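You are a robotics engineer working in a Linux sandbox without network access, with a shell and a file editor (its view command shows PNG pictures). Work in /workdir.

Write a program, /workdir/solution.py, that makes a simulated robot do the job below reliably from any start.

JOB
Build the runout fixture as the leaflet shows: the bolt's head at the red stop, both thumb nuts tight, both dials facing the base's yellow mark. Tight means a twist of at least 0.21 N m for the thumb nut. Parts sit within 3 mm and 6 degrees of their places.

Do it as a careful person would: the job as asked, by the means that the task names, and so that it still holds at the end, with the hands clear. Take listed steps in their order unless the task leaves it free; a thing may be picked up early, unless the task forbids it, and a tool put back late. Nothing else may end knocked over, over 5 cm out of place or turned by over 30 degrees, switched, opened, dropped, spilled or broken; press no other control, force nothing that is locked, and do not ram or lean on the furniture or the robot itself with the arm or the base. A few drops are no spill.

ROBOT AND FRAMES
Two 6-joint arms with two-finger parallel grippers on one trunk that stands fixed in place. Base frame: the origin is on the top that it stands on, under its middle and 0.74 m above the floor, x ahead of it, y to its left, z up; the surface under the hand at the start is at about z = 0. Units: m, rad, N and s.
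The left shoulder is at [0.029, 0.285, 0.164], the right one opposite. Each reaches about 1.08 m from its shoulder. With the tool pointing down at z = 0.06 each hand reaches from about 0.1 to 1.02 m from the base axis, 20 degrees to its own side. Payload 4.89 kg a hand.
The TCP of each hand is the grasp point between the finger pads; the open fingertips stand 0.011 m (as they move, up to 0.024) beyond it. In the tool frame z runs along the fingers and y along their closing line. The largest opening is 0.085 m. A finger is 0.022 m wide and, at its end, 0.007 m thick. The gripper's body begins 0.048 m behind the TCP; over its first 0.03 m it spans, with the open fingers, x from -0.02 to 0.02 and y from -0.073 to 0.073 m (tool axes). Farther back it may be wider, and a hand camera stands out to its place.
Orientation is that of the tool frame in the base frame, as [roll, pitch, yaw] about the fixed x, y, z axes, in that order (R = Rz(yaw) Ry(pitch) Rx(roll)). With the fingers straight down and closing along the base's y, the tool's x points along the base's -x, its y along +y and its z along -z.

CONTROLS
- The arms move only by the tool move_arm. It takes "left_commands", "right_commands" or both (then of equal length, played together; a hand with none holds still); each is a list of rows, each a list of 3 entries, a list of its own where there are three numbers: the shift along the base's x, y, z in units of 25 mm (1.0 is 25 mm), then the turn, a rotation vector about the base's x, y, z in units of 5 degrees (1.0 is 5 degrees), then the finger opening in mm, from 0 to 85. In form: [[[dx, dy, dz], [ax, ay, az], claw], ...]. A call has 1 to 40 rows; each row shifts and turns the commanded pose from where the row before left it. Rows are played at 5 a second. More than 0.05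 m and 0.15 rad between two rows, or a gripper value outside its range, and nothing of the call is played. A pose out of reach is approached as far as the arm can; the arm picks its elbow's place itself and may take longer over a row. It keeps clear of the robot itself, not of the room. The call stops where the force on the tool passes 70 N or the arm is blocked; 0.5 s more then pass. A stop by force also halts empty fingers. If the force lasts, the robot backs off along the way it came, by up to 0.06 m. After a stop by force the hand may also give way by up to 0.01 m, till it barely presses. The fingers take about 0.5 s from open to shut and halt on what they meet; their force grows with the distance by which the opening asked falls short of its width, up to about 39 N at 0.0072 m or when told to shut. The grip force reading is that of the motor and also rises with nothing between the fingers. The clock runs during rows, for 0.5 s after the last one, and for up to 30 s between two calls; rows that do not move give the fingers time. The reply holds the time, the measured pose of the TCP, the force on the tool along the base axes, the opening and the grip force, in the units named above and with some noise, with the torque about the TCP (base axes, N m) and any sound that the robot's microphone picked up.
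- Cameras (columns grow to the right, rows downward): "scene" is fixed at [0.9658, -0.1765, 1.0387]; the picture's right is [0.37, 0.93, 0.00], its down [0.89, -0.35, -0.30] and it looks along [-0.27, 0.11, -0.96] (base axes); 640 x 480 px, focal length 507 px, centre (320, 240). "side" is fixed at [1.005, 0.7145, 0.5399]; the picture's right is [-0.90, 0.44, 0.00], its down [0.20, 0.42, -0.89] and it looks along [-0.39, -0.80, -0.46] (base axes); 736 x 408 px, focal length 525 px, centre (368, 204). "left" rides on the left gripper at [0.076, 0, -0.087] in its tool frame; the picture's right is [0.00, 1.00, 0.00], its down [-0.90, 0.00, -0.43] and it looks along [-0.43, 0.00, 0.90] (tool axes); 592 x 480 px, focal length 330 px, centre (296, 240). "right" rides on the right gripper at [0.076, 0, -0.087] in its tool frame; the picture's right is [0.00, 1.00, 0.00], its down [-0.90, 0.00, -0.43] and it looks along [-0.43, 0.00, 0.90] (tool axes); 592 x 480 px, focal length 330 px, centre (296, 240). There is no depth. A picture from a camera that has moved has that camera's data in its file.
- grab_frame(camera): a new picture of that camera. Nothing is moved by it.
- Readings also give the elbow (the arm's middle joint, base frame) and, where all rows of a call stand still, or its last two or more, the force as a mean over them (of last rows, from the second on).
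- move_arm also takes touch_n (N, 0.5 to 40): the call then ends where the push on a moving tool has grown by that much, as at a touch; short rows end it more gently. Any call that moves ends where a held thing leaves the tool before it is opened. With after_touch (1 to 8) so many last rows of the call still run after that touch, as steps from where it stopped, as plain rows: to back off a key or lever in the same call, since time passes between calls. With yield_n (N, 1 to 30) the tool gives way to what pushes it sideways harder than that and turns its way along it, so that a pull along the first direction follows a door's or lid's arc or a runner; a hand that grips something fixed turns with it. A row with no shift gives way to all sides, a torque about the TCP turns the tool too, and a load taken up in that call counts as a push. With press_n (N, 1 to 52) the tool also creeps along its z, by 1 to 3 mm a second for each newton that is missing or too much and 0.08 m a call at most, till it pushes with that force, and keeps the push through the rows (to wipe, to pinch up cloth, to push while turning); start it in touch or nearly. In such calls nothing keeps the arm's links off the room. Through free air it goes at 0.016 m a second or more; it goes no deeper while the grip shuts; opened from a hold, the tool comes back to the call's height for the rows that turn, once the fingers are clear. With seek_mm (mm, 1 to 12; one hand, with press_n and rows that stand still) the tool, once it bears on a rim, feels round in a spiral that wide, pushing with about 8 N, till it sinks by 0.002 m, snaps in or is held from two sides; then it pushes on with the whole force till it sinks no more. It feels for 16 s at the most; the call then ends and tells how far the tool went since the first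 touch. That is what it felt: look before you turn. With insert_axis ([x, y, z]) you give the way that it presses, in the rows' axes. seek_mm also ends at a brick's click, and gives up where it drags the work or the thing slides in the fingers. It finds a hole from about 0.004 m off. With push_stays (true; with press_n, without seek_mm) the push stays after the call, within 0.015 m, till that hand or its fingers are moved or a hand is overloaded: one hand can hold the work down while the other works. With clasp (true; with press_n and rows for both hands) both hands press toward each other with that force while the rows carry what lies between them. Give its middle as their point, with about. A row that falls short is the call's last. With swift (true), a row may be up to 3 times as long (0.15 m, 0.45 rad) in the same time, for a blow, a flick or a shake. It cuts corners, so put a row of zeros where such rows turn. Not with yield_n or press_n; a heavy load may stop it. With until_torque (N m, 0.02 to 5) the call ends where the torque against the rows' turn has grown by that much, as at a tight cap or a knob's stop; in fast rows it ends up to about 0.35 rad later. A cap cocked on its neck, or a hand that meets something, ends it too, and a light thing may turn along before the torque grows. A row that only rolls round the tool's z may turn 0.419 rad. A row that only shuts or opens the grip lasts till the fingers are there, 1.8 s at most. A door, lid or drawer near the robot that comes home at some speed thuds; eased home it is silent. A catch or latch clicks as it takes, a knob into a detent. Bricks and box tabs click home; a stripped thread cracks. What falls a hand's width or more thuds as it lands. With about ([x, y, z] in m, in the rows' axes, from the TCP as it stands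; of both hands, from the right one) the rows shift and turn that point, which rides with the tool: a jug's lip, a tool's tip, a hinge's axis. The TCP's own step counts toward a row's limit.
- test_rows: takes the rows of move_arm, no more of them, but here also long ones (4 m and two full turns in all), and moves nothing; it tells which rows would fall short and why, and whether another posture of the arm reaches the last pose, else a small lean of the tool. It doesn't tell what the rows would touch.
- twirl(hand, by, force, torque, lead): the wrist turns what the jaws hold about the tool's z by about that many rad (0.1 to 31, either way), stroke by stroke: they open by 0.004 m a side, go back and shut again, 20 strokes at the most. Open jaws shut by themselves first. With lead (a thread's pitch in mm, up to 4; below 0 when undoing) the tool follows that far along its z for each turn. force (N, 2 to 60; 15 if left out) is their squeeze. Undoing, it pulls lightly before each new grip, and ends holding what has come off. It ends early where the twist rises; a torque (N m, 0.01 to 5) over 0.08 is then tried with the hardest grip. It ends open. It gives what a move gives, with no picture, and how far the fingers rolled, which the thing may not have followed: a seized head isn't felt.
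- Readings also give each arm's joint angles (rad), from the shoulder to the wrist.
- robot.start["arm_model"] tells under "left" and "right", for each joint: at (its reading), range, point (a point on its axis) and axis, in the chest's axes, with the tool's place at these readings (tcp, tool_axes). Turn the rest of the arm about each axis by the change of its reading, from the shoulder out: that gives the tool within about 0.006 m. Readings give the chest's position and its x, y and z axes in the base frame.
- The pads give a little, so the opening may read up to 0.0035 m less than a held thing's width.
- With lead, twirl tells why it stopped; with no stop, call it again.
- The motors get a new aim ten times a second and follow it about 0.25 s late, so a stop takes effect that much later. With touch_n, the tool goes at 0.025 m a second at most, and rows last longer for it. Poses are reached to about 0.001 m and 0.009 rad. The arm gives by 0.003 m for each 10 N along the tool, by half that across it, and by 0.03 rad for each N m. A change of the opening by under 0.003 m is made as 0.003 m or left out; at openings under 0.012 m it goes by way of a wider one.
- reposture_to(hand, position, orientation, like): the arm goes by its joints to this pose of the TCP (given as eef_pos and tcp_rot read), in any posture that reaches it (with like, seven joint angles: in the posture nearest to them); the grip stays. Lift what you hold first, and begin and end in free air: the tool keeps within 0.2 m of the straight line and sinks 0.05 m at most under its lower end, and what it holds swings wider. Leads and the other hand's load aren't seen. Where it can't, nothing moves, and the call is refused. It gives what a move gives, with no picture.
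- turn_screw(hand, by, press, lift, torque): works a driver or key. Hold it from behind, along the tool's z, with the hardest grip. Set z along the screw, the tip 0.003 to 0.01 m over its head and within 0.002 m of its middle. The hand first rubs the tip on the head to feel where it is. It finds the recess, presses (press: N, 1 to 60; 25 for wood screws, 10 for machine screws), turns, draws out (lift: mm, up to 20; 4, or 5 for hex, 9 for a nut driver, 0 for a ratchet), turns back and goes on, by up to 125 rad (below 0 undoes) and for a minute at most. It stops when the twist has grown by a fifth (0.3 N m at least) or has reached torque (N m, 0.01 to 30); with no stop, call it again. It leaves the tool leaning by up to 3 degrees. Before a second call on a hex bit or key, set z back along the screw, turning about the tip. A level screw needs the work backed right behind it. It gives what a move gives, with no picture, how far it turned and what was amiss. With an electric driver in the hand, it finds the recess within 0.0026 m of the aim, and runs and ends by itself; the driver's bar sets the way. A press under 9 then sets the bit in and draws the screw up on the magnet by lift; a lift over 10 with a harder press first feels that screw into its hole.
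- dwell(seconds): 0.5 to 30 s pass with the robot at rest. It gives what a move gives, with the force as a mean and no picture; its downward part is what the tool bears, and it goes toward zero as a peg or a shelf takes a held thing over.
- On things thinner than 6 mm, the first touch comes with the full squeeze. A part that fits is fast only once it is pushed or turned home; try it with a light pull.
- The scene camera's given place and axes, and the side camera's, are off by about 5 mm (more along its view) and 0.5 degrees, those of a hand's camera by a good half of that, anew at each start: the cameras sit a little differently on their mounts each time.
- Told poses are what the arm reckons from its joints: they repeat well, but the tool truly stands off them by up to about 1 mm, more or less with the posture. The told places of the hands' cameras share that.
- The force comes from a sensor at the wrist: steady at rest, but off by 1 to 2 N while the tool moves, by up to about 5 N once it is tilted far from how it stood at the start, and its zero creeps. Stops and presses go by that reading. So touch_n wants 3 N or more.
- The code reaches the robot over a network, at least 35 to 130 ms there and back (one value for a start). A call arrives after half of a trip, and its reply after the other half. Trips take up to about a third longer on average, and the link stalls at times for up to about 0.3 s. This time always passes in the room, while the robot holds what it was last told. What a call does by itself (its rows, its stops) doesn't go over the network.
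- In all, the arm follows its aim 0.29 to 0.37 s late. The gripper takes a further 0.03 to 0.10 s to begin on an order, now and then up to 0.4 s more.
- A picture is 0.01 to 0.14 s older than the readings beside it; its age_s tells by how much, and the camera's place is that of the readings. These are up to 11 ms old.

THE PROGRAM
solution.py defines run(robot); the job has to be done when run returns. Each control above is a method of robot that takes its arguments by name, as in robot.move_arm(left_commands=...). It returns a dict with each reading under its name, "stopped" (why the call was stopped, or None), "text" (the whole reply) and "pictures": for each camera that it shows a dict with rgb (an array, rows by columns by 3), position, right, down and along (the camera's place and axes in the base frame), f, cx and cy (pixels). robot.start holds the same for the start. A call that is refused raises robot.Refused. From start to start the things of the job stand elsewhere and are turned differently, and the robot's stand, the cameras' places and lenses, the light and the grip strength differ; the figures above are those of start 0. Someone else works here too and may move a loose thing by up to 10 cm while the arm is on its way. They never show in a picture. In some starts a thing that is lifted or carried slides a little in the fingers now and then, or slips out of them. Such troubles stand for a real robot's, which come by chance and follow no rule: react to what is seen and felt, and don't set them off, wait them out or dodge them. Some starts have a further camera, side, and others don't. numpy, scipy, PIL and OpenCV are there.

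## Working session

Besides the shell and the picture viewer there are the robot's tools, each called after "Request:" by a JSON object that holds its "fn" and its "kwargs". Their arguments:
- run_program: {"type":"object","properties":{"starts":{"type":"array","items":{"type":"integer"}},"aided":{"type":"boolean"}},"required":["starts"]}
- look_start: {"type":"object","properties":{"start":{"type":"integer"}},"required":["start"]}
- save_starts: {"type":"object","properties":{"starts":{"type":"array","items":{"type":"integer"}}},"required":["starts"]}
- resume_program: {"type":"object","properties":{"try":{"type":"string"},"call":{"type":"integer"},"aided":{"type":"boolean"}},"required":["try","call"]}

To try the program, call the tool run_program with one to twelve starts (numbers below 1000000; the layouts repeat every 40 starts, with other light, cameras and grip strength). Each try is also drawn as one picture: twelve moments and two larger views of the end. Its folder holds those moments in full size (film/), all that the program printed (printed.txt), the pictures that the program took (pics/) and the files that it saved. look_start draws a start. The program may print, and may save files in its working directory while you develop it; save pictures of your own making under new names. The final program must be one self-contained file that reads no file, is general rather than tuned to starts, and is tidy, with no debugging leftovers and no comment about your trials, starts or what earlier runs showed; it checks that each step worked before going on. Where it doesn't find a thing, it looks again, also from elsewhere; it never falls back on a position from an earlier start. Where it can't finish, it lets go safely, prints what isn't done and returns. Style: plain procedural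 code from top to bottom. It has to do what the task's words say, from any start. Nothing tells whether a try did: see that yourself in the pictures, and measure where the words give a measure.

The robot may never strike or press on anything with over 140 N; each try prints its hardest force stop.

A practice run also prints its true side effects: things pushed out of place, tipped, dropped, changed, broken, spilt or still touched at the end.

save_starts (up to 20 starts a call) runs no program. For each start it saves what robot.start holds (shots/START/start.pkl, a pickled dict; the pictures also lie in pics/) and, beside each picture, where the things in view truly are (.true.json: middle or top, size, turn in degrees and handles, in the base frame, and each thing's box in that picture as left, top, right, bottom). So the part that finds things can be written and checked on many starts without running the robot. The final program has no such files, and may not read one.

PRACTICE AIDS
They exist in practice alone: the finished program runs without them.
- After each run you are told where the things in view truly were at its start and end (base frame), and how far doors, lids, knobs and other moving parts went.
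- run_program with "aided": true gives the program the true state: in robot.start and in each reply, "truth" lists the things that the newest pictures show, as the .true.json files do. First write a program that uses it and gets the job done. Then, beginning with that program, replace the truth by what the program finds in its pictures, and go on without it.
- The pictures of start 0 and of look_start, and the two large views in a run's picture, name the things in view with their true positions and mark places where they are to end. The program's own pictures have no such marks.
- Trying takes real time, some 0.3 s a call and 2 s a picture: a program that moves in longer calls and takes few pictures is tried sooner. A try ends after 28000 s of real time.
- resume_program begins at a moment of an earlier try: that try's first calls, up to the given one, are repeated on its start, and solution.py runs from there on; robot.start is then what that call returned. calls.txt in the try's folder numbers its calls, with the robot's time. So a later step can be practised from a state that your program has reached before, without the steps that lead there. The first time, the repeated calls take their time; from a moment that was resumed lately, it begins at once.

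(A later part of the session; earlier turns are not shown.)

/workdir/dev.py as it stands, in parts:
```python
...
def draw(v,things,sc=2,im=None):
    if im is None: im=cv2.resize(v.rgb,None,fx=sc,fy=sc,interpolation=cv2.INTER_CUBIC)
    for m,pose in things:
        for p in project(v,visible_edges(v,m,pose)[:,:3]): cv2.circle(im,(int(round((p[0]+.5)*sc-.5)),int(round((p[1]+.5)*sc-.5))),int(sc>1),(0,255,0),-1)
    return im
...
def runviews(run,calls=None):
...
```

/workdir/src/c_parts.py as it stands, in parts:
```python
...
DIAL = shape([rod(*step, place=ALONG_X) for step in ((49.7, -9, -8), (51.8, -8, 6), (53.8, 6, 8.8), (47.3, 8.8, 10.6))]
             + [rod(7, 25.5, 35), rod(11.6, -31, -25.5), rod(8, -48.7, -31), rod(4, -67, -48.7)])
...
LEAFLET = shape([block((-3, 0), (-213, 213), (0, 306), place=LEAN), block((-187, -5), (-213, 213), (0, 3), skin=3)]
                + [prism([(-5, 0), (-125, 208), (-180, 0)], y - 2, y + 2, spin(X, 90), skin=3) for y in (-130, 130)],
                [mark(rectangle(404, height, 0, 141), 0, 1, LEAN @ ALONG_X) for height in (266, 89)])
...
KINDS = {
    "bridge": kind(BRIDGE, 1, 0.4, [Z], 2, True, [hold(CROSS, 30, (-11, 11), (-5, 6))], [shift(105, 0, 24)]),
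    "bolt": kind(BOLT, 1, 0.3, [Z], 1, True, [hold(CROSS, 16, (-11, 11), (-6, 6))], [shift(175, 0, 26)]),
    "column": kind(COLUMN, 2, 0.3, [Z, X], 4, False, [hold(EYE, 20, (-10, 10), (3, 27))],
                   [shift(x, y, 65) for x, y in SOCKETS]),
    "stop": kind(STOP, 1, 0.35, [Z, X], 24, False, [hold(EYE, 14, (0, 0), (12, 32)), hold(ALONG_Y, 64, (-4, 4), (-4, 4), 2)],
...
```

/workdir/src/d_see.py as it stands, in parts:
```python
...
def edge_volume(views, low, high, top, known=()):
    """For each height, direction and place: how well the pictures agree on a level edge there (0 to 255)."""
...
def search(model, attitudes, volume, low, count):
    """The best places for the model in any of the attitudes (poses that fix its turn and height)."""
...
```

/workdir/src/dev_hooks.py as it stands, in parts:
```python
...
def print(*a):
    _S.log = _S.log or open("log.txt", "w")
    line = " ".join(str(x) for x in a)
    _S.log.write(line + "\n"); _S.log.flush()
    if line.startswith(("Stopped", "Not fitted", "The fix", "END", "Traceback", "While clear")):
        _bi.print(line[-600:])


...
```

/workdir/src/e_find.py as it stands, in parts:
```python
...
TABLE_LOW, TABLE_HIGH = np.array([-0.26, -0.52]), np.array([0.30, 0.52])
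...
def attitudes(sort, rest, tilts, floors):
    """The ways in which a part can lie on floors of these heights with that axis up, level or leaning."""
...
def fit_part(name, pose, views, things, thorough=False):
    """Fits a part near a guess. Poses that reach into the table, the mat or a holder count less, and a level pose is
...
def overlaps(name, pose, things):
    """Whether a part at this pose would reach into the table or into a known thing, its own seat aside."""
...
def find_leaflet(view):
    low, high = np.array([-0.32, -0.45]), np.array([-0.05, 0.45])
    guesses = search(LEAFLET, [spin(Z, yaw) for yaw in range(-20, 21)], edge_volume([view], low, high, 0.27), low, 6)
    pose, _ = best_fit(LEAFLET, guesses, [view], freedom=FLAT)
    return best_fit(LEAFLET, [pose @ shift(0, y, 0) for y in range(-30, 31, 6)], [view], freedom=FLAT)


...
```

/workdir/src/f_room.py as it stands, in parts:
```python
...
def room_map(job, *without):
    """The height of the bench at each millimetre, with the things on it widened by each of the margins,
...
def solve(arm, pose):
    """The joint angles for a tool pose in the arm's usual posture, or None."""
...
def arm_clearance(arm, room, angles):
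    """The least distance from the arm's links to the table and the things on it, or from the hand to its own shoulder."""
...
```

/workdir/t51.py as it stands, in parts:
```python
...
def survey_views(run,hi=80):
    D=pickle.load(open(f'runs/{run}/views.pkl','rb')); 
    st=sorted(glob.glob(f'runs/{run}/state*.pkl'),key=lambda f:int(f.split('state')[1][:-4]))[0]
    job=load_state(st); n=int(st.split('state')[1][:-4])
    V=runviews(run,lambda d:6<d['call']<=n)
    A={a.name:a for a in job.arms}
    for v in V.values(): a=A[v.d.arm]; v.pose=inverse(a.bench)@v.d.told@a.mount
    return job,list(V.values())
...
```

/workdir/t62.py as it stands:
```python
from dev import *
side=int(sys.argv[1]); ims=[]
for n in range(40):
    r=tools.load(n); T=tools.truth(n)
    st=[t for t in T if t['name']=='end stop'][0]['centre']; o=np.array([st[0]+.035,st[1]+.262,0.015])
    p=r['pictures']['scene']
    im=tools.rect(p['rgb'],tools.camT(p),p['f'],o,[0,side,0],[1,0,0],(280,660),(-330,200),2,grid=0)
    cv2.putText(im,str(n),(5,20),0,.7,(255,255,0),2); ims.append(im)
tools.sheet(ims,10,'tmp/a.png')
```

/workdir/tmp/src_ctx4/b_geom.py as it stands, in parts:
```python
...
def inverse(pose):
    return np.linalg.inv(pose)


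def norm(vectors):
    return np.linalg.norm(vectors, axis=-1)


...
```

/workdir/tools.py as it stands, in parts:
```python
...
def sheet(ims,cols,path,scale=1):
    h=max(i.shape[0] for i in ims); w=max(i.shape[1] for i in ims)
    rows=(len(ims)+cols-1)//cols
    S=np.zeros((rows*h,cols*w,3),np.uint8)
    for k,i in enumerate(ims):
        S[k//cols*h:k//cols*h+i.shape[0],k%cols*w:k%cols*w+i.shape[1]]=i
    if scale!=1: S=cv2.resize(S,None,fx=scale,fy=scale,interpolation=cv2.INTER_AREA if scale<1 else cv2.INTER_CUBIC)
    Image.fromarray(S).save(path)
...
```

View /workdir/tmp/a.png

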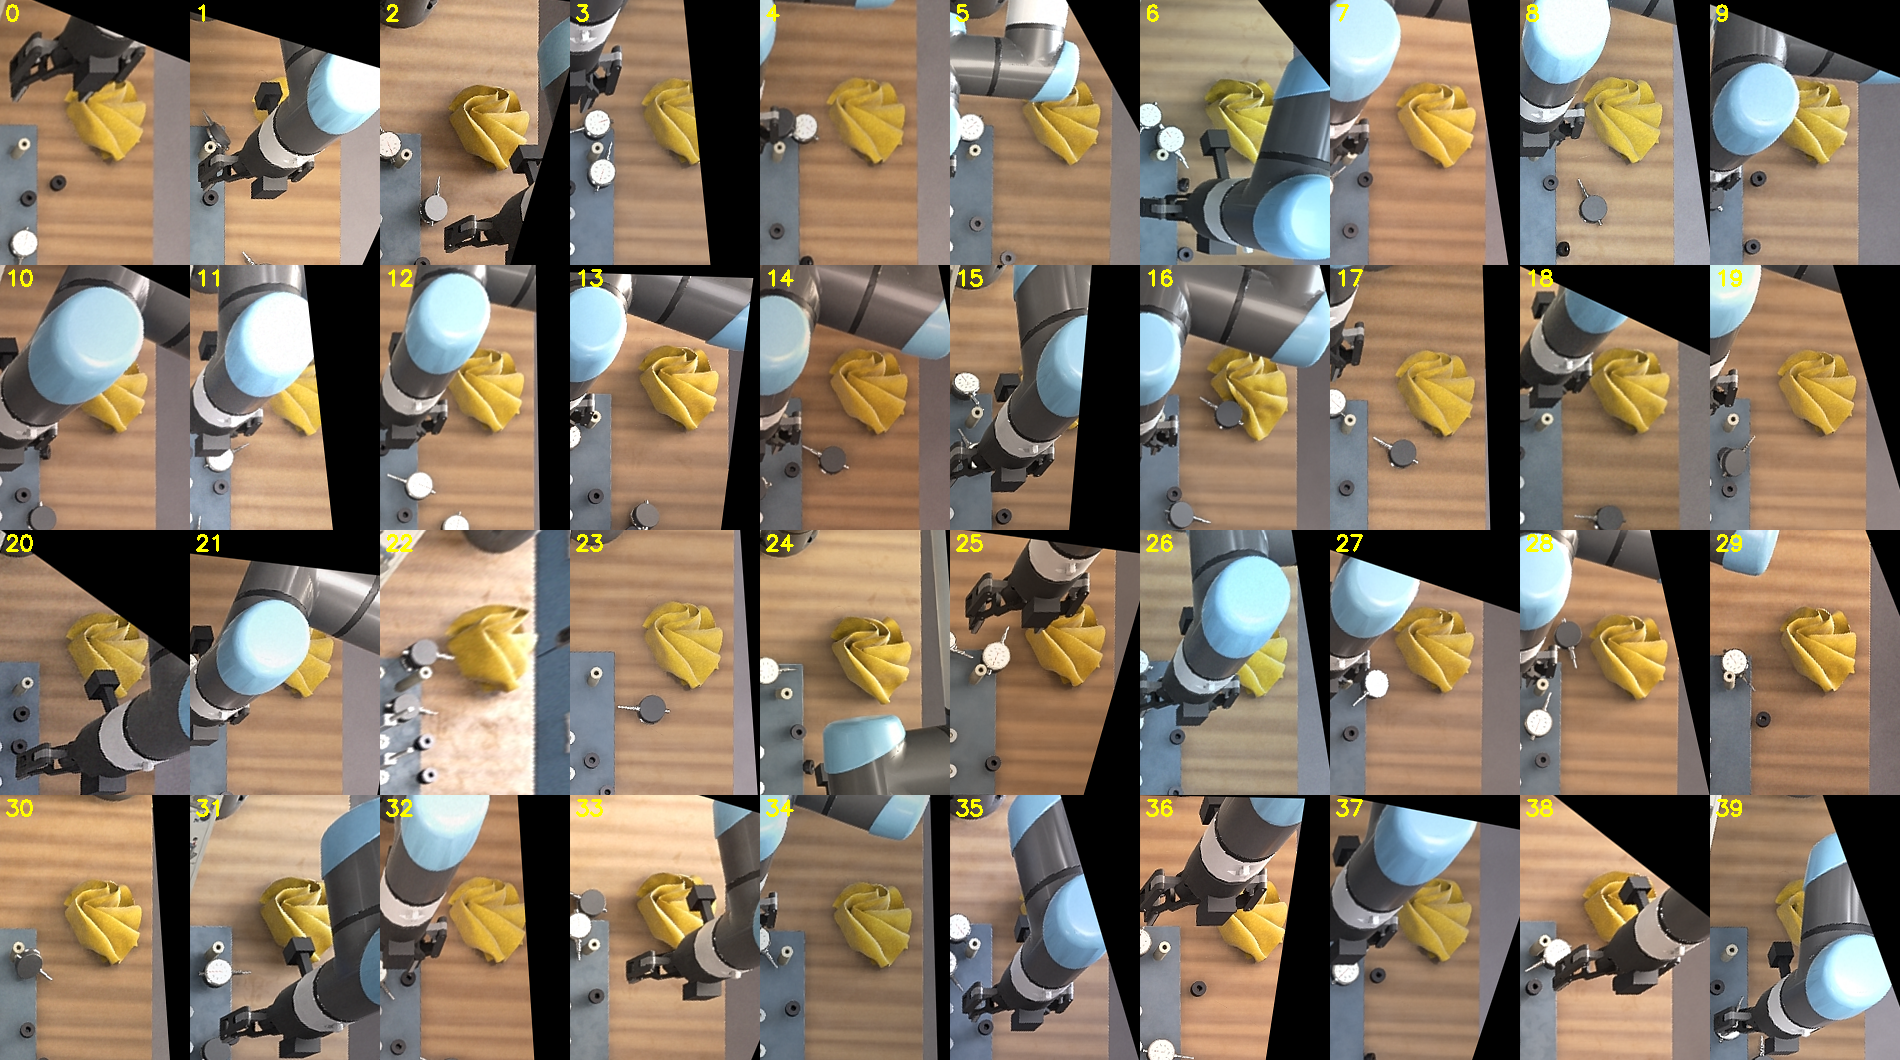

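```bash
cd /workdir; python t62.py -1
```

```text
(no output)
```

View /workdir/tmp/a.png

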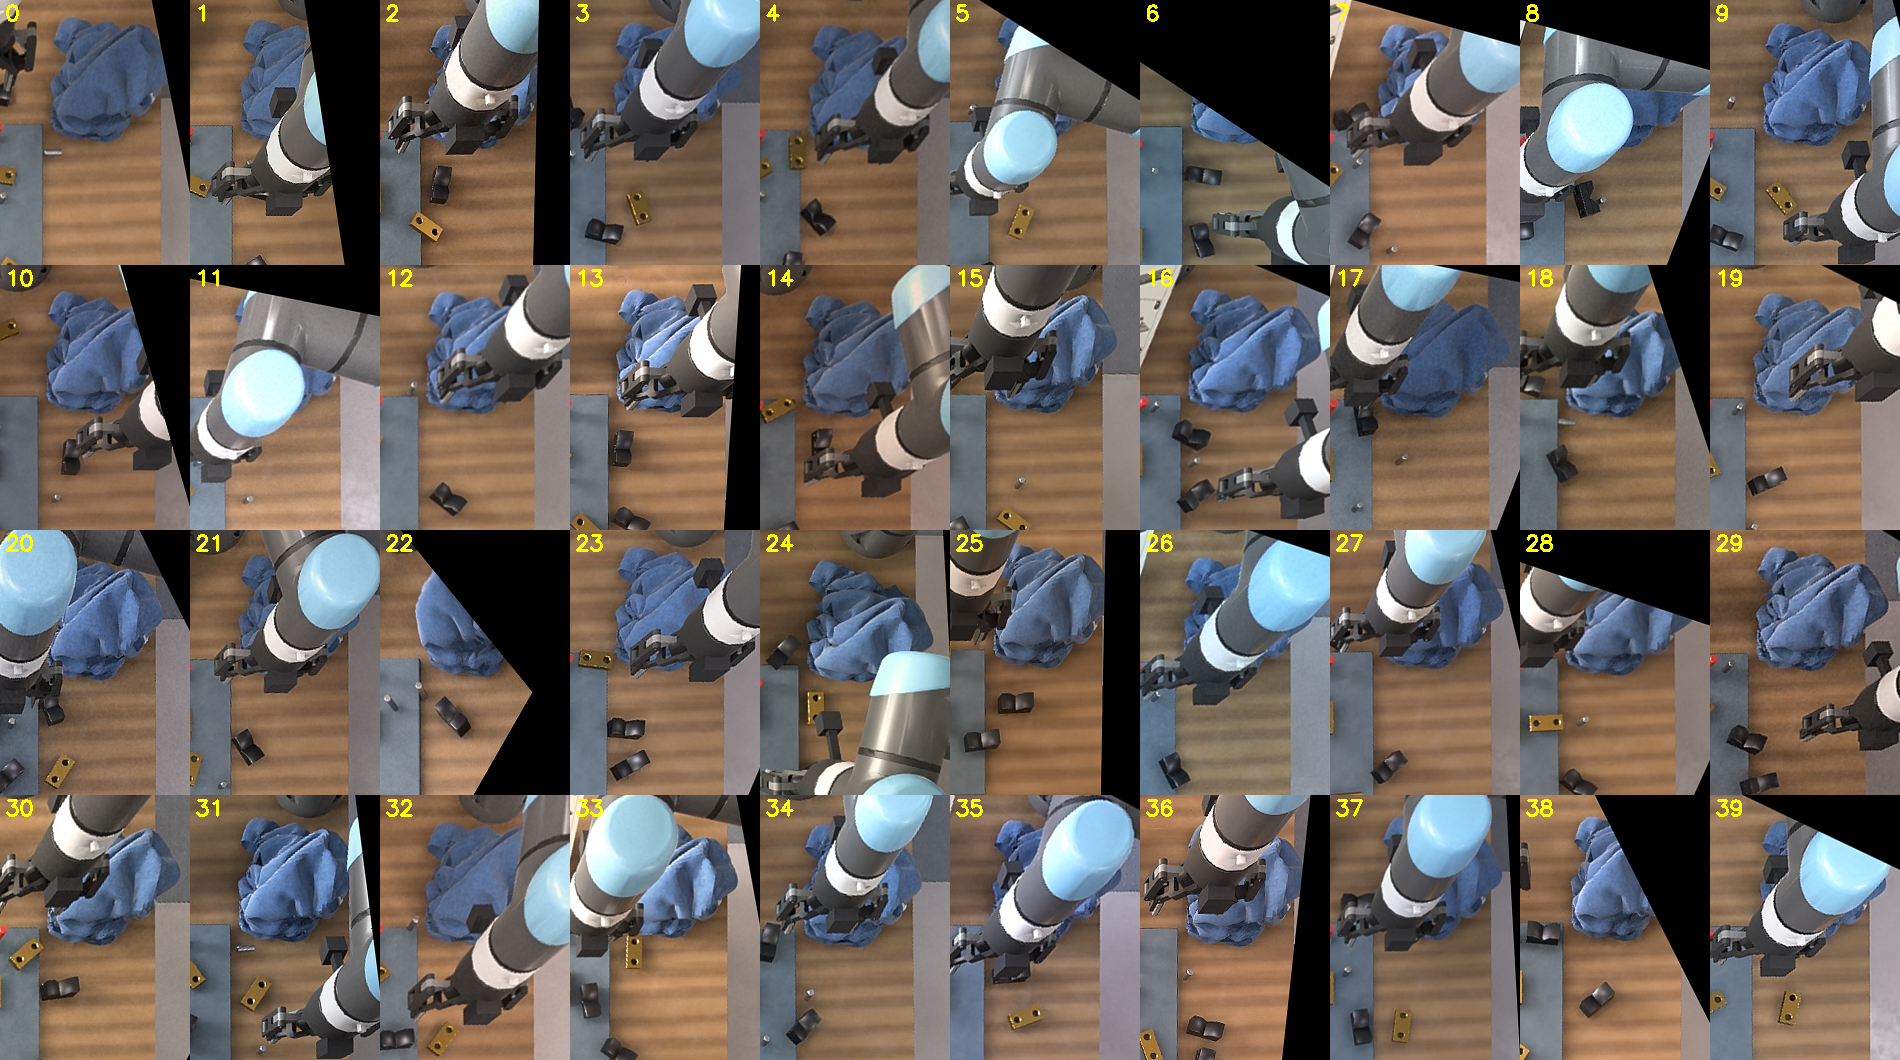

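```bash
cd /workdir; cut -c1-420 runs/026_start27/log.txt | sed -n 1,60p; grep -n "Trying\|Stopped" runs/026_start27/log.txt; tail -5 runs/026_start27/log.txt; head -12 runs/026_start27/calls.txt | cut -c1-200
```

```text
  #5 t11 r n10 {} at[ 63.4  -0.5 370.4] err[-0.6 -0.8  3.8] F[ 0.6 -0.8  0.2] T[12. -1. -9.] g0.0 w85.1 stopped in row 10 (right hand): the arm was blocked (upper arm on something outside); the commanded pose is now the measured one 
Trying again: the right arm did not get there (stopped in row 10 (right hand): the arm was blocked (upper arm on something outside); the commanded pose is now the measured one).
   (at #5 t11)
  #8 t12 located leaflet at[-97.9   1.4   0. ] d[-97.9   1.4   0. ] r[ 0.   0.  -4.2] s0.42
calibrated right [ 0.5 -0.   0. ] [-5.7 -2.7  0.8 -5.1  2.3  1.9] 0.7229763693585931
calibrated left [ 0.5 -0.  -0. ] [ 1.9  2.  -0.5 -2.8  6.4 -2.5] 0.7530518615354913
  #81 t104 found bridge at[104.8   0.3  24. ] d[0. 0. 0.] r[0. 0. 0.] s0.67 up[-0.  0.  1.]
  #81 t104 found stop at[ -34.7 -261.5   42. ] d[0. 0. 0.] r[0. 0. 0.] s0.58 up[ 0. -0.  1.]
  #81 t104 found washer at[101.5 264.3  20. ] d[0. 0. 0.] r[0. 0. 0.] s0.59 up[-0. -0.  1.]
  #81 t104 found column at[170.3 196.9  65. ] d[0. 0. 0.] r[0. 0. 0.] s0.51 up[ 0. -0.  1.]
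  #81 t104 found washer at[171.3 264.2  20. ] d[0. 0. 0.] r[0. 0. 0.] s0.57 up[-0. -0.  1.]
  #81 t104 found column at[100.9 196.6  65. ] d[0. 0. 0.] r[0. 0. 0.] s0.48 up[-0. -0.  1.]
  #81 t104 found bolt at[175.3  -0.3  26. ] d[0. 0. 0.] r[0. 0. 0.] s0.46 up[ 0. -0.  1.]
  #81 t104 found dowel at[   9.6 -228.8   27. ] d[0. 0. 0.] r[0. 0. 0.] s0.55 up[-0.  0.  1.]
  #81 t104 found nut at[ 52.4 269.5  18. ] d[0. 0. 0.] r[0. 0. 0.] s0.60 up[-0. -0.  1.]
  #81 t104 found nut at[ 88.7 324.4  18. ] d[0. 0. 0.] r[0. 0. 0.] s0.59 up[-0. -0.  1.]
  #81 t104 found dowel at[  88.4 -224.8   27. ] d[0. 0. 0.] r[0. 0. 0.] s0.49 up[-0.  0.  1.]
  #81 t104 found dowel at[221.4  38.9  17. ] d[0. 0. 0.] r[0. 0. 0.] s0.48 up[-0.  0.  1.]
  #81 t104 found vee at[ 159.8 -387.    18.5] d[0. 0. 0.] r[0. 0. 0.] s0.54 up[-0.1  0.1  1. ]
  #81 t104 found riser at[  60.5 -261.8   16. ] d[0. 0. 0.] r[0. 0. 0.] s0.61 up[-0. -0.  1.]
  #81 t104 found dowel at[  34.3 -201.7   27. ] d[0. 0. 0.] r[0. 0. 0.] s0.47 up[0. 0. 1.]
  #81 t104 found vee at[-108.4 -273.3   14. ] d[0. 0. 0.] r[0. 0. 0.] s0.52 up[-0. -0.  1.]
  #81 t104 found riser at[ 225.5 -303.1   11.3] d[0. 0. 0.] r[0. 0. 0.] s0.58 up[-0.4 -0.   0.9]
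  #81 t104 found dial at[ -9.6 371.7  15.7] d[0. 0. 0.] r[0. 0. 0.] s0.44 up[ 1.  -0.2 -0.2]
  #81 t104 found dial at[-237.8 -454.6   27.7] d[0. 0. 0.] r[0. 0. 0.] s0.34 up[-0.2 -0.9 -0.3]
CHECKPOINT call 81 done 0 t104 cpu105 missing []
Trying again: the dial leaves no room for the fingers.
   (at #81 t104)
CHECKPOINT call 95 done 0 t157 cpu161 missing ['dial']
CHECKPOINT call 144 done 0 t244 cpu233 missing ['dial']
CHECKPOINT call 157 done 0 t295 cpu280 missing ['dial']
  #164 t338 located dial at[ -9.5 371.8  16.2] d[0.1 0.1 0.5] r[-0.5  0.2 -0.3] s0.42
plan dial left True 4.0 43.0 60.0 54 70 70 [-6. -0. 17.]
  #166 t344 glance dial at[ -9.8 370.9  16.2] d[-0.4 -0.9  0. ] r[-0.  -0.   1.8] s0.49
  #167 t346 l n7 {'touch_n': 6} at[-11.  380.6  32.3] err[ 0.2  1.1 -0.5] F[0.9 1.1 0.5] T[-10.  12. -12.] g0.1 w70.4  
  #172 t356 slide dial at[-5.1  0.  18. ] d[0.3 0.  0.2] r[ 0.7  0.2 -1.2] s0.43
  #174 t359 slide dial at[-5.1 -0.  18. ] d[0. 0. 0.] r[0. 0. 0.] s0.44
  #175 t362 l n17 {'touch_n': 4} at[-10.  299.  101.7] err[ 0.2  1.5 19.2] F[-0.6 -1.1 -2.3] T[ 17. -22. -23.] g33.9 w54.0 stopped in row 14 (left hand): the force on the tool changed by as much as was asked; the commanded pose now lies on the row's line, as far along as the tool got 
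  #175 t362 lowered dial at[-10.  299.  101.7] d[ 0.2  1.5 16.2] r[-0.   0.  -0.2] s0.00
  #176 t365 l n8 {'press_n': 9, 'yield_n': 1.5, 'insert_axis': [0, 0, -1]} at[-10.1 298.6  86.1] err[ -0.1  -0.4 -15.6] F[-1.7 -1.1  3.1] T[ 41.  -9. -16.] g33.6 w54.0  
  #176 t365 pressed dial at[-10.1 298.6  86.1] d[0.1 1.1 0.6] r[ 0.3  0.2 -0.2] s0.00
  #180 t369 glance dial at[-14.1 315.6  81.7] d[ 0.7 -0.5  0. ] r[-0.   0.  -1.5] s0.54
CHECKPOINT call 180 done 0 t369 cpu285 missing ['dial']
  #187 t383 located dowel at[   9.  -228.7   27. ] d[-0.6  0.  -0. ] r[-0.  -0.   4.8] s0.43
  #187 t383 located dowel at[  88.1 -224.9   27. ] d[-0.3 -0.1 -0. ] r[-0.  -0.   2.7] s0.47
  #187 t383 located riser at[  60.2 -261.9   16. ] d[-0.3 -0.1  0. ] r[0.  0.  0.3] s0.58
  #187 t383 located dowel at[  34.3 -201.8   27. ] d[ 0.  -0.1  0. ] r[  0.    0.  -10.3] s0.47
plan dowel right True 0.4 0.0 0.0 12 28 28 [ 0.  0. 21.]
  #189 t385 glance dowel at[  34.  -201.8   27. ] d[-0.3 -0.   0. ] r[-0.  -0.   1.9] s0.49
  #190 t387 r n6 {'touch_n': 6} at[  34.5 -202.2   47.7] err[ 0.2 -0.4 -0.3] F[ 0.  -0.5  1.2] T[ 6. -1.  2.] g0.1 w28.4  
  #195 t393 slide dowel at[ 0.2  0.  20.3] d[0. 0. 0.] r[0. 0. 0.] s0.43
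  #196 t395 r n10 {'touch_n': 4} at[-19.6 -62.   62. ] err[ 0.2 -0.   9.7] F[ 0.8  0.2 -6.1] T[10. -2.  2.] g33.5 w12.1 stopped in row 9 (right hand): the force on the tool changed by as much as was asked; the commanded pose now lies on the row's line, as far along as the tool got 
  #196 t395 lowered dowel at[-19.6 -62.   62. ] d[ 0.2 -0.   6.7] r[-0.  -0.2  0.2] s0.00
  #197 t398 r n8 {'press_n': 16, 'yield_n': 1.5, 'insert_axis': [0, 0, -1]} at[-19.5 -62.   55.3] err[ 0.1  0.  -6.7] F[-0.2 -0.4 12.5] T[9. 4. 2.] g33.9 w12.1  
  #197 t398 pressed dowel at[-19.5 -62.   55.3] d[ 0.3 -0.   0. ] r[-0.1  0.1  0.2] s0.00
  #202 t404 r n3 {'touch_n': 4} at[-20.4 -62.4  76.5] err[-0.4 -0.4  0.3] F[ 0.  -0.2  0.9] T[3. 1. 1.] g27.5 w0.0  
  #203 t406 r n7 {'press_n': 20, 'yield_n': 1.5} at[-20.3 -62.5  75.4] err[-0.3 -0.4 -0.9] F[-1.6 -1.1 20.5] T[8. 2. 2.] g23.9 w0.0  
  #203 t406 pushed dowel at[-20.3 -62.5  75.4] d[-0.3 -0.5 -0.8] r[ 0.1 -0.2 -0. ] s20.00
  #204 t408 r n7 {'press_n': 28, 'yield_n': 1.5} at[-20.5 -62.7  75.3] err[-0.2 -0.2  8.5] F[-0.3 -0.1 27.1] T[ 5. -4.  2.] g23.7 w0.0  
  #204 t408 pushed dowel at[-20.5 -62.7  75.3] d[-0.5 -0.7 -0.9] r[ 0.2 -0.4 -0. ] s28.00
2:Trying again: the right arm did not get there (stopped in row 10 (right hand): the arm was blocked (upper arm on something outside); the commanded pose is now the measured one).
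27:Trying again: the dial leaves no room for the fingers.
166:Trying again: the vee slipped out of the fingers.
304:Stopped: a dial cannot be found.
CHECKPOINT call 756 done 18 t1617 cpu623 missing ['dial']
CHECKPOINT call 806 done 18 t1711 cpu689 missing ['dial']
Stopped: a dial cannot be found.
Not fitted: dial.
END call 809 t1747 cpu689 setbacks 3 mem 573 cores 2
1 4.5 s move_arm
2 7.4 s move_arm
3 7.4 s grab_frame
4 7.7 s grab_frame
5 10.7 s move_arm
6 10.8 s grab_frame
7 12.5 s move_arm
8 12.5 s grab_frame
9 17.5 s move_arm
10 17.6 s grab_frame
11 19.7 s move_arm
12 19.8 s grab_frame
```

View /workdir/runs/026_start27/film.png

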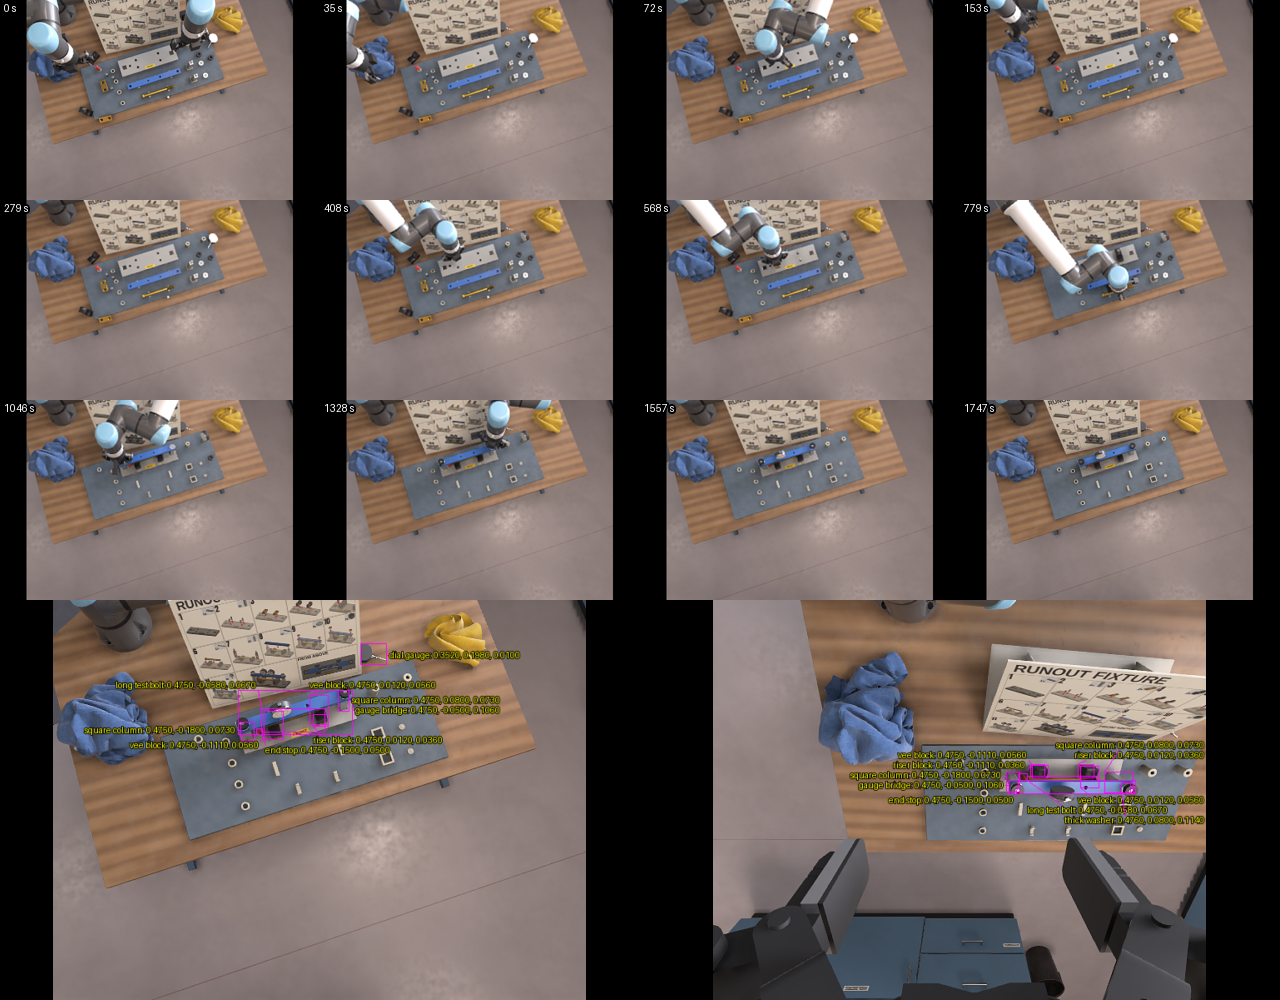

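```bash
cd /workdir; cat t48.py; cat t51.py; python t48.py 026_start27 40-81 -123,240,10
```

```text
from dev import *
run=sys.argv[1]; pts=[np.array(p.split(','),float)/1000 for p in sys.argv[3:]]
lo,hi=map(int,sys.argv[2].split('-'))
D=pickle.load(open(f'runs/{run}/views.pkl','rb')); fin={d['arm']:(d['bench'],d['mount']) for d in D if d['call']<200}
V=runviews(run,lambda d:lo<=d['call']<=hi)
for v in V.values(): b,m=fin[v.d.arm]; v.pose=inverse(b)@v.d.told@m
rows=[]
for p in pts:
    W=views_of(list(V.values()),p); row=[]
    for v in W:
        im=crop(v,DIAL,frame(p),240,.07,False); cv2.putText(im,f'{v.call}{v.d.arm[0]}',(3,14),0,.5,(255,255,0),1); row.append(im)
    rows.append(np.hstack(row+[row[0]*0]*(7-len(row))))
Image.fromarray(np.vstack(rows)).save('tmp/a.png')
from dev import *
import dev
def survey_views(run,hi=80):
    D=pickle.load(open(f'runs/{run}/views.pkl','rb')); 
    st=sorted(glob.glob(f'runs/{run}/state*.pkl'),key=lambda f:int(f.split('state')[1][:-4]))[0]
    job=load_state(st); n=int(st.split('state')[1][:-4])
    V=runviews(run,lambda d:6<d['call']<=n)
    A={a.name:a for a in job.arms}
    for v in V.values(): a=A[v.d.arm]; v.pose=inverse(a.bench)@v.d.told@a.mount
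    return job,list(V.values())
def resharp(v,k):
    im=np.float32(v.rgb); im=im+k*(im-cv2.GaussianBlur(im,(0,0),1.2))
    w=make_view(dict(rgb=im,f=v.f,cx=v.centre[0]+.5,cy=v.centre[1]+.5),v.pose); v.slopes=w.slopes
if __name__=='__main__':
  for run in ['023_start10','023_start5']:
    job,V=survey_views(run)
    V=[v for v in V if v.d.arm=='left']
    T=[t for t in loose(job) if t.pose[1,3]>0.1]
    if run.endswith('10'): T.append(thing('column',COLUMN,shift(100,197,65),'loose'))
    rng=np.random.default_rng(0)
    fake=[(n,resting(KINDS[n].model,shift(rng.uniform(-100,240),rng.uniform(150,420),0)@spin(Z,rng.uniform(0,360))@frame(turn=turn_between(KINDS[n].rests[-1],Z)),10)) for n in ['dial','nut','dowel','column']*25]
    fake=[(n,p) for n,p in fake if not overlaps(n,p,job.things+T)]
    for k in (0,.5,1,1.5,2.5):
        for v in V: resharp(v,k)
        s=[(t.name,round(fit_part(t.name,t.pose,V,others_than(job,t))[1],2)) for t in T]
        f=np.array([fit_part(n,p,V,job.things+T)[1] for n,p in fake[:30]])
        print(run,k,' '.join(f'{n} {x}' for n,x in s),'| false mean %.3f max %.3f'%(f.mean(),f.max()),flush=True)
```

View /workdir/tmp/a.png

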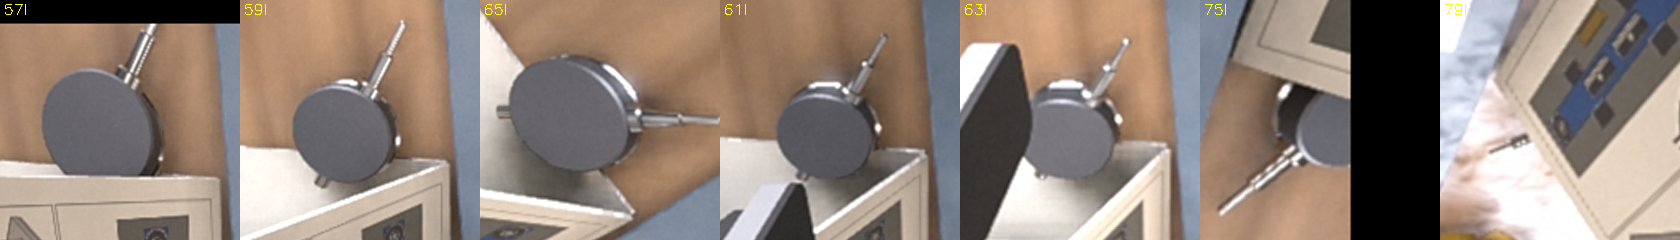

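```bash
cd /workdir; cat > t63.py <<'EOF'
from t51 import *
job,V=survey_views('026_start27')
job.things=[t for t in job.things if not (t.name=='dial' and t.pose[1,3]<0)]
p=np.array([-.123,.24,.01])
vol=edge_volume(V,TABLE_LOW,TABLE_HIGH,0.07,job.things)
G=search(DIAL,attitudes(KINDS['dial'],-X,(0,),(0,10)),vol,TABLE_LOW,16)
for g in G: print(g[:3,3]*1000, overlaps('dial',g,job.things))
g=min(G,key=lambda g:norm(g[:3,3]-p))
pose,s=fit_part('dial',g,V,job.things); print(pose*1000,s,overlaps('dial',pose,job.things))
W=[v for v in V if v.call in (57,59,61,65)]
ims=[draw(v,[(LEAFLET,job.leaflet.pose),(DIAL,pose)],1,v.rgb.copy())[:430] for v in W]
V0=runviews('026_start27',{8})[8]; V0.pose=inverse(job.arms[0].bench)@V0.d.told@job.arms[0].mount
ims.append(draw(V0,[(LEAFLET,job.leaflet.pose)],1,V0.rgb.copy())[:430])
print(find_leaflet(V0)[0]*1000)
ims.append(draw(V0,[(LEAFLET,find_leaflet(V0)[0])],1,V0.rgb.copy())[:430])
tools.sheet(ims,3,'tmp/a.png')
# arm clearance at the leaflet look
arm=job.arms[0]; room=room_map(job)
pose=inverse(arm.bench)@V0.d.told
print(arm_clearance(arm,room,solve(arm,pose))*1000, solve(arm,pose), pose[:3,3]*1000)
EOF
python t63.py
```

```text
[-130.   235.    10.6] True
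[-150.  -397.5   20.6] False
[ -67.5 -415.    20.6] False
[ -67.5 -427.5   20.6] False
[ -82.5 -400.    10.6] False
[-105.  -402.5   10.6] False
[ -97.5 -397.5   10.6] False
[-152.5 -412.5   20.6] False
[-137.5 -387.5   10.6] False
[-160.  -420.    10.6] False
[57.5 -2.5 20.6] True
[-217.5 -427.5   20.6] False
[-162.5 -402.5   10.6] False
[ -65.  -477.5   10.6] False
[ -62.5 -490.    10.6] False
[ -65.  -467.5   20.6] False
[[    0.    834.9  -550.4  -131. ]
 [    0.   -550.4  -834.9   233.4]
 [-1000.     -0.     -0.     10.6]
 [    0.      0.      0.   1000. ]] 0.4588485042753995 True
[[ 997.5   70.8    0.   -93.8]
 [ -70.8  997.5    0.     5.8]
 [   0.     0.  1000.     0. ]
 [   0.     0.     0.  1000. ]]
16.60754407279891 [0.3 0.8 0.  0.5 0.3 1.3 0.2] [ 46.  -20.  366.5]
```

View /workdir/tmp/a.png

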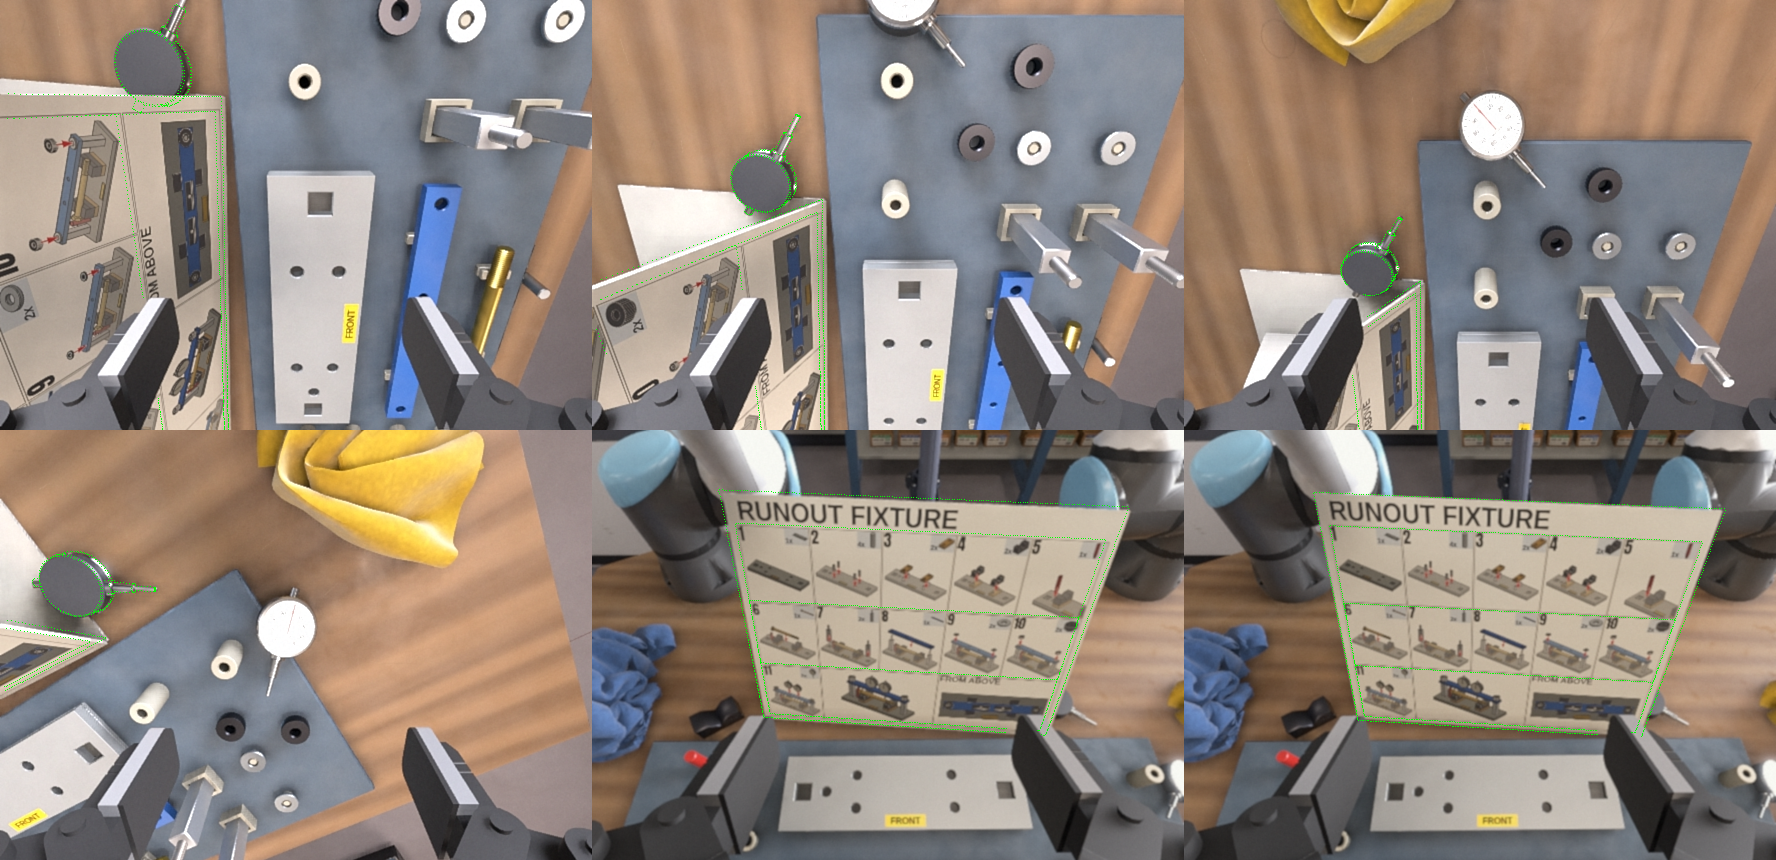

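```bash
cd /workdir; grep -n "Trying\|Stopped" runs/026_start29/log.txt | cut -c1-200; cut -c1-250 runs/026_start29/log.txt | sed -n 250,330p
```

```text
29:Trying again: the dial slipped out of the fingers.
209:Trying again: the vee has turned in the fingers.
211:Trying again: the vee slipped out of the fingers.
263:Trying again: the column slipped out of the fingers.
273:Trying again: the column leaves no room for the fingers.
279:Trying again: the column is not where it was.
285:Trying again: the column is not where it was.
292:Trying again: the column is not where it was.
297:Trying again: the column is not where it was.
301:Trying again: the column leaves no room for the fingers.
307:Trying again: the column is not where it was.
312:Trying again: the column is not where it was.
318:Trying again: the column is not where it was.
324:Trying again: the column is not where it was.
334:Trying again: the column is not where it was.
336:Stopped: dev: too many setbacks.
  #478 t844 glance bolt at[175.8  -0.9  26. ] d[0.1 0.2 0. ] r[-0.  -0.  -0.1] s0.45
  #479 t846 r n7 {'touch_n': 6} at[175.4  -1.   36.6] err[-0.3  0.1  0.1] F[-0.2  0.7  0.4] T[-11.  -3.   3.] g0.1 w32.4  
  #484 t852 slide bolt at[-0.  -0.  10.5] d[0. 0. 0.] r[0. 0. 0.] s0.45
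  #485 t856 r n14 {'touch_n': 4} at[ 0.2 -6.1 78.3] err[ 0.2 -0.2  3.8] F[ 0.3  0.5 -1.3] T[-5. -3.  1.] g32.8 w15.2 stopped in row 14 (right hand): the force on the tool changed by as much as was asked; the commanded pose now lies on the row's line,
  #485 t856 lowered bolt at[ 0.2 -6.1 78.3] d[ 0.2 -0.2  0.8] r[0.1 0.1 0.1] s0.00
  #489 t861 glance bolt at[ 0.5 -7.3 68. ] d[0.7 0.3 0. ] r[0.  0.  0.1] s0.49
CHECKPOINT call 489 done 10 t861 cpu200 missing []
  #496 t875 located column at[170.2 196.6  65. ] d[ 0.3 -0.5  0. ] r[-0. -0. -3.] s0.50
  #496 t875 located column at[100.4 196.7  65. ] d[-0.2  0.1  0. ] r[ 0.  -0.  -1.1] s0.51
plan column left True 0.5 0.0 0.0 20 36 36 [ 0.  0. 21.]
  #498 t879 glance column at[100.3 196.7  65. ] d[-0.  0.  0.] r[ 0.  -0.  -0.3] s0.47
  #499 t883 l n14 {'touch_n': 6} at[ 99.9 197.3  86.4] err[-0.5  0.7  0. ] F[-0.4 -0.3 -0.6] T[ 2. -3.  2.] g0.0 w36.0  
  #503 t888 l n25 {} at[ 95.8 185.1 189. ] err[ 95.4 314.8  58.4] F[ 0.3  0.  -0.5] T[0. 9. 1.] g24.3 w0.0 stopped in row 4 (left hand): the held thing left the tool; the commanded pose is now the measured one left joints allow a turn about the tool'
Trying again: the column slipped out of the fingers.
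   (at #503 t888)
  #516 t911 found column at[16.4 -8.8 73.3] d[0. 0. 0.] r[0. 0. 0.] s0.38 up[-1.   0.1  0.1]
CHECKPOINT call 516 done 10 t911 cpu216 missing []
  #522 t931 located bridge at[104.8  -0.2  24. ] d[-0.5  0.3  0. ] r[-0.   0.   0.1] s0.69
  #522 t931 located column at[ 15.7 -10.1  73.8] d[-0.7 -1.2  0.5] r[-3.6 -4.7  0. ] s0.19
  #522 t931 located stop at[  -0.3 -100.5   50.2] d[-0.3 -0.5  0.2] r[  0.4   0.1 -15.1] s0.65
  #528 t938 located bridge at[105.2   0.   24. ] d[0.4 0.2 0. ] r[ 0. -0. -0.] s0.69
  #528 t938 located column at[18.9 18.7 64.3] d[ 2.5 27.6 -8.9] r[173.8  -3.4  28.5] s0.31
  #528 t938 located bolt at[ 0.6 -7.  67.1] d[0.6 0.7 0.1] r[-0.5  4.3  0.1] s0.57
Trying again: the column leaves no room for the fingers.
   (at #528 t938)
CHECKPOINT call 541 done 10 t958 cpu247 missing ['column']
  #591 t1050 found column at[-117.2 -497.9   75.3] d[0. 0. 0.] r[0. 0. 0.] s0.33 up[-0.3 -0.6  0.8]
CHECKPOINT call 591 done 10 t1050 cpu284 missing []
  #597 t1086 located column at[170.8 195.2  68.2] d[ 0.6 -1.4  3.2] r[-0.2 20.5  0.1] s0.30
Trying again: the column is not where it was.
   (at #597 t1086)
CHECKPOINT call 610 done 10 t1105 cpu309 missing ['column']
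  #660 t1193 found column at[-121.6  500.9   54.6] d[0. 0. 0.] r[0. 0. 0.] s0.32 up[-0.6  0.3 -0.7]
CHECKPOINT call 660 done 10 t1193 cpu346 missing []
  #667 t1237 located column at[-133.9 -498.4   95.3] d[-16.8  -0.5  20. ] r[-4.8  0.5  4.3] s0.16
Trying again: the column is not where it was.
   (at #667 t1237)
CHECKPOINT call 680 done 10 t1258 cpu369 missing ['column']
CHECKPOINT call 729 done 10 t1338 cpu409 missing ['column']
  #742 t1390 found column at[-219.1 -491.    56.7] d[0. 0. 0.] r[0. 0. 0.] s0.34 up[-0.6 -0.4 -0.7]
CHECKPOINT call 742 done 10 t1390 cpu421 missing []
  #748 t1426 located column at[-220.1 -485.    53.2] d[-1.   6.  -3.6] r[ 3.5 43.7 -1.6] s0.27
Trying again: the column is not where it was.
   (at #748 t1426)
  #762 t1452 found column at[ -50.6 -105.9   55.2] d[0. 0. 0.] r[0. 0. 0.] s0.33 up[-1.  -0.2  0.2]
CHECKPOINT call 762 done 10 t1452 cpu442 missing []
  #768 t1482 located column at[ -53.4 -109.1   71.6] d[-2.8 -3.3 16.4] r[-6.7 13.1 -8.3] s0.27
Trying again: the column is not where it was.
   (at #768 t1482)
  #781 t1506 found column at[-95.8   2.1  39.1] d[0. 0. 0.] r[0. 0. 0.] s0.32 up[-0.8  0.2 -0.6]
CHECKPOINT call 781 done 10 t1506 cpu458 missing []
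Trying again: the column leaves no room for the fingers.
   (at #781 t1506)
CHECKPOINT call 794 done 10 t1540 cpu480 missing ['column']
  #843 t1616 found column at[-117.2 -497.2   74.6] d[0. 0. 0.] r[0. 0. 0.] s0.33 up[-0.7 -0.4  0.6]
CHECKPOINT call 843 done 10 t1616 cpu519 missing []
  #850 t1660 located column at[-117.1 -497.5   76.1] d[ 0.1 -0.3  1.6] r[ -92.9 -132.8  -61.9] s0.19
Trying again: the column is not where it was.
   (at #850 t1660)
  #863 t1679 found column at[ -51.2 -136.9   57.1] d[0. 0. 0.] r[0. 0. 0.] s0.30 up[ 0.9  0.1 -0.4]
CHECKPOINT call 863 done 10 t1679 cpu543 missing []
  #869 t1710 located column at[ -43.1 -105.4   49.7] d[ 8.1 31.5 -7.5] r[ 0.2 -0.6  1.3] s0.21
Trying again: the column is not where it was.
   (at #869 t1710)
  #882 t1732 found column at[-22.4 -16.8  85.1] d[0. 0. 0.] r[0. 0. 0.] s0.32 up[-1.   0.3  0. ]
CHECKPOINT call 882 done 10 t1732 cpu574 missing []
  #888 t1769 located bridge at[105.   0.  24.] d[-0.1  0.   0. ] r[ 0. -0.  0.] s0.66
  #888 t1769 located column at[-23.5 -18.7  92.3] d[-1.1 -1.8  7.2] r[ 1.2 27.5  1.9] s0.28
Trying again: the column is not where it was.
   (at #888 t1769)
CHECKPOINT call 901 done 10 t1793 cpu604 missing ['column']
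CHECKPOINT call 950 done 10 t1873 cpu647 missing ['column']
CHECKPOINT call 962 done 10 t1920 cpu667 missing ['column']
  #968 t1947 located column at[-122.3  501.6   50.4] d[-0.7  0.8 -4.2] r[2.6 8.4 3.4] s0.16
Trying again: the column is not where it was.
   (at #968 t1947)
CHECKPOINT call 981 done 10 t1967 cpu702 missing ['column']
CHECKPOINT call 1031 done 10 t2063 cpu737 missing ['column']
CHECKPOINT call 1043 done 10 t2109 cpu760 missing ['column']
  #1093 t2197 found column at[-122.8  502.5   49.7] d[0. 0. 0.] r[0. 0. 0.] s0.35 up[-0.7  0.1 -0.7]
  #1093 t2197 found column at[-80.8 467.   28.1] d[0. 0. 0.] r[0. 0. 0.] s0.33 up[-1.  -0.   0.1]
```

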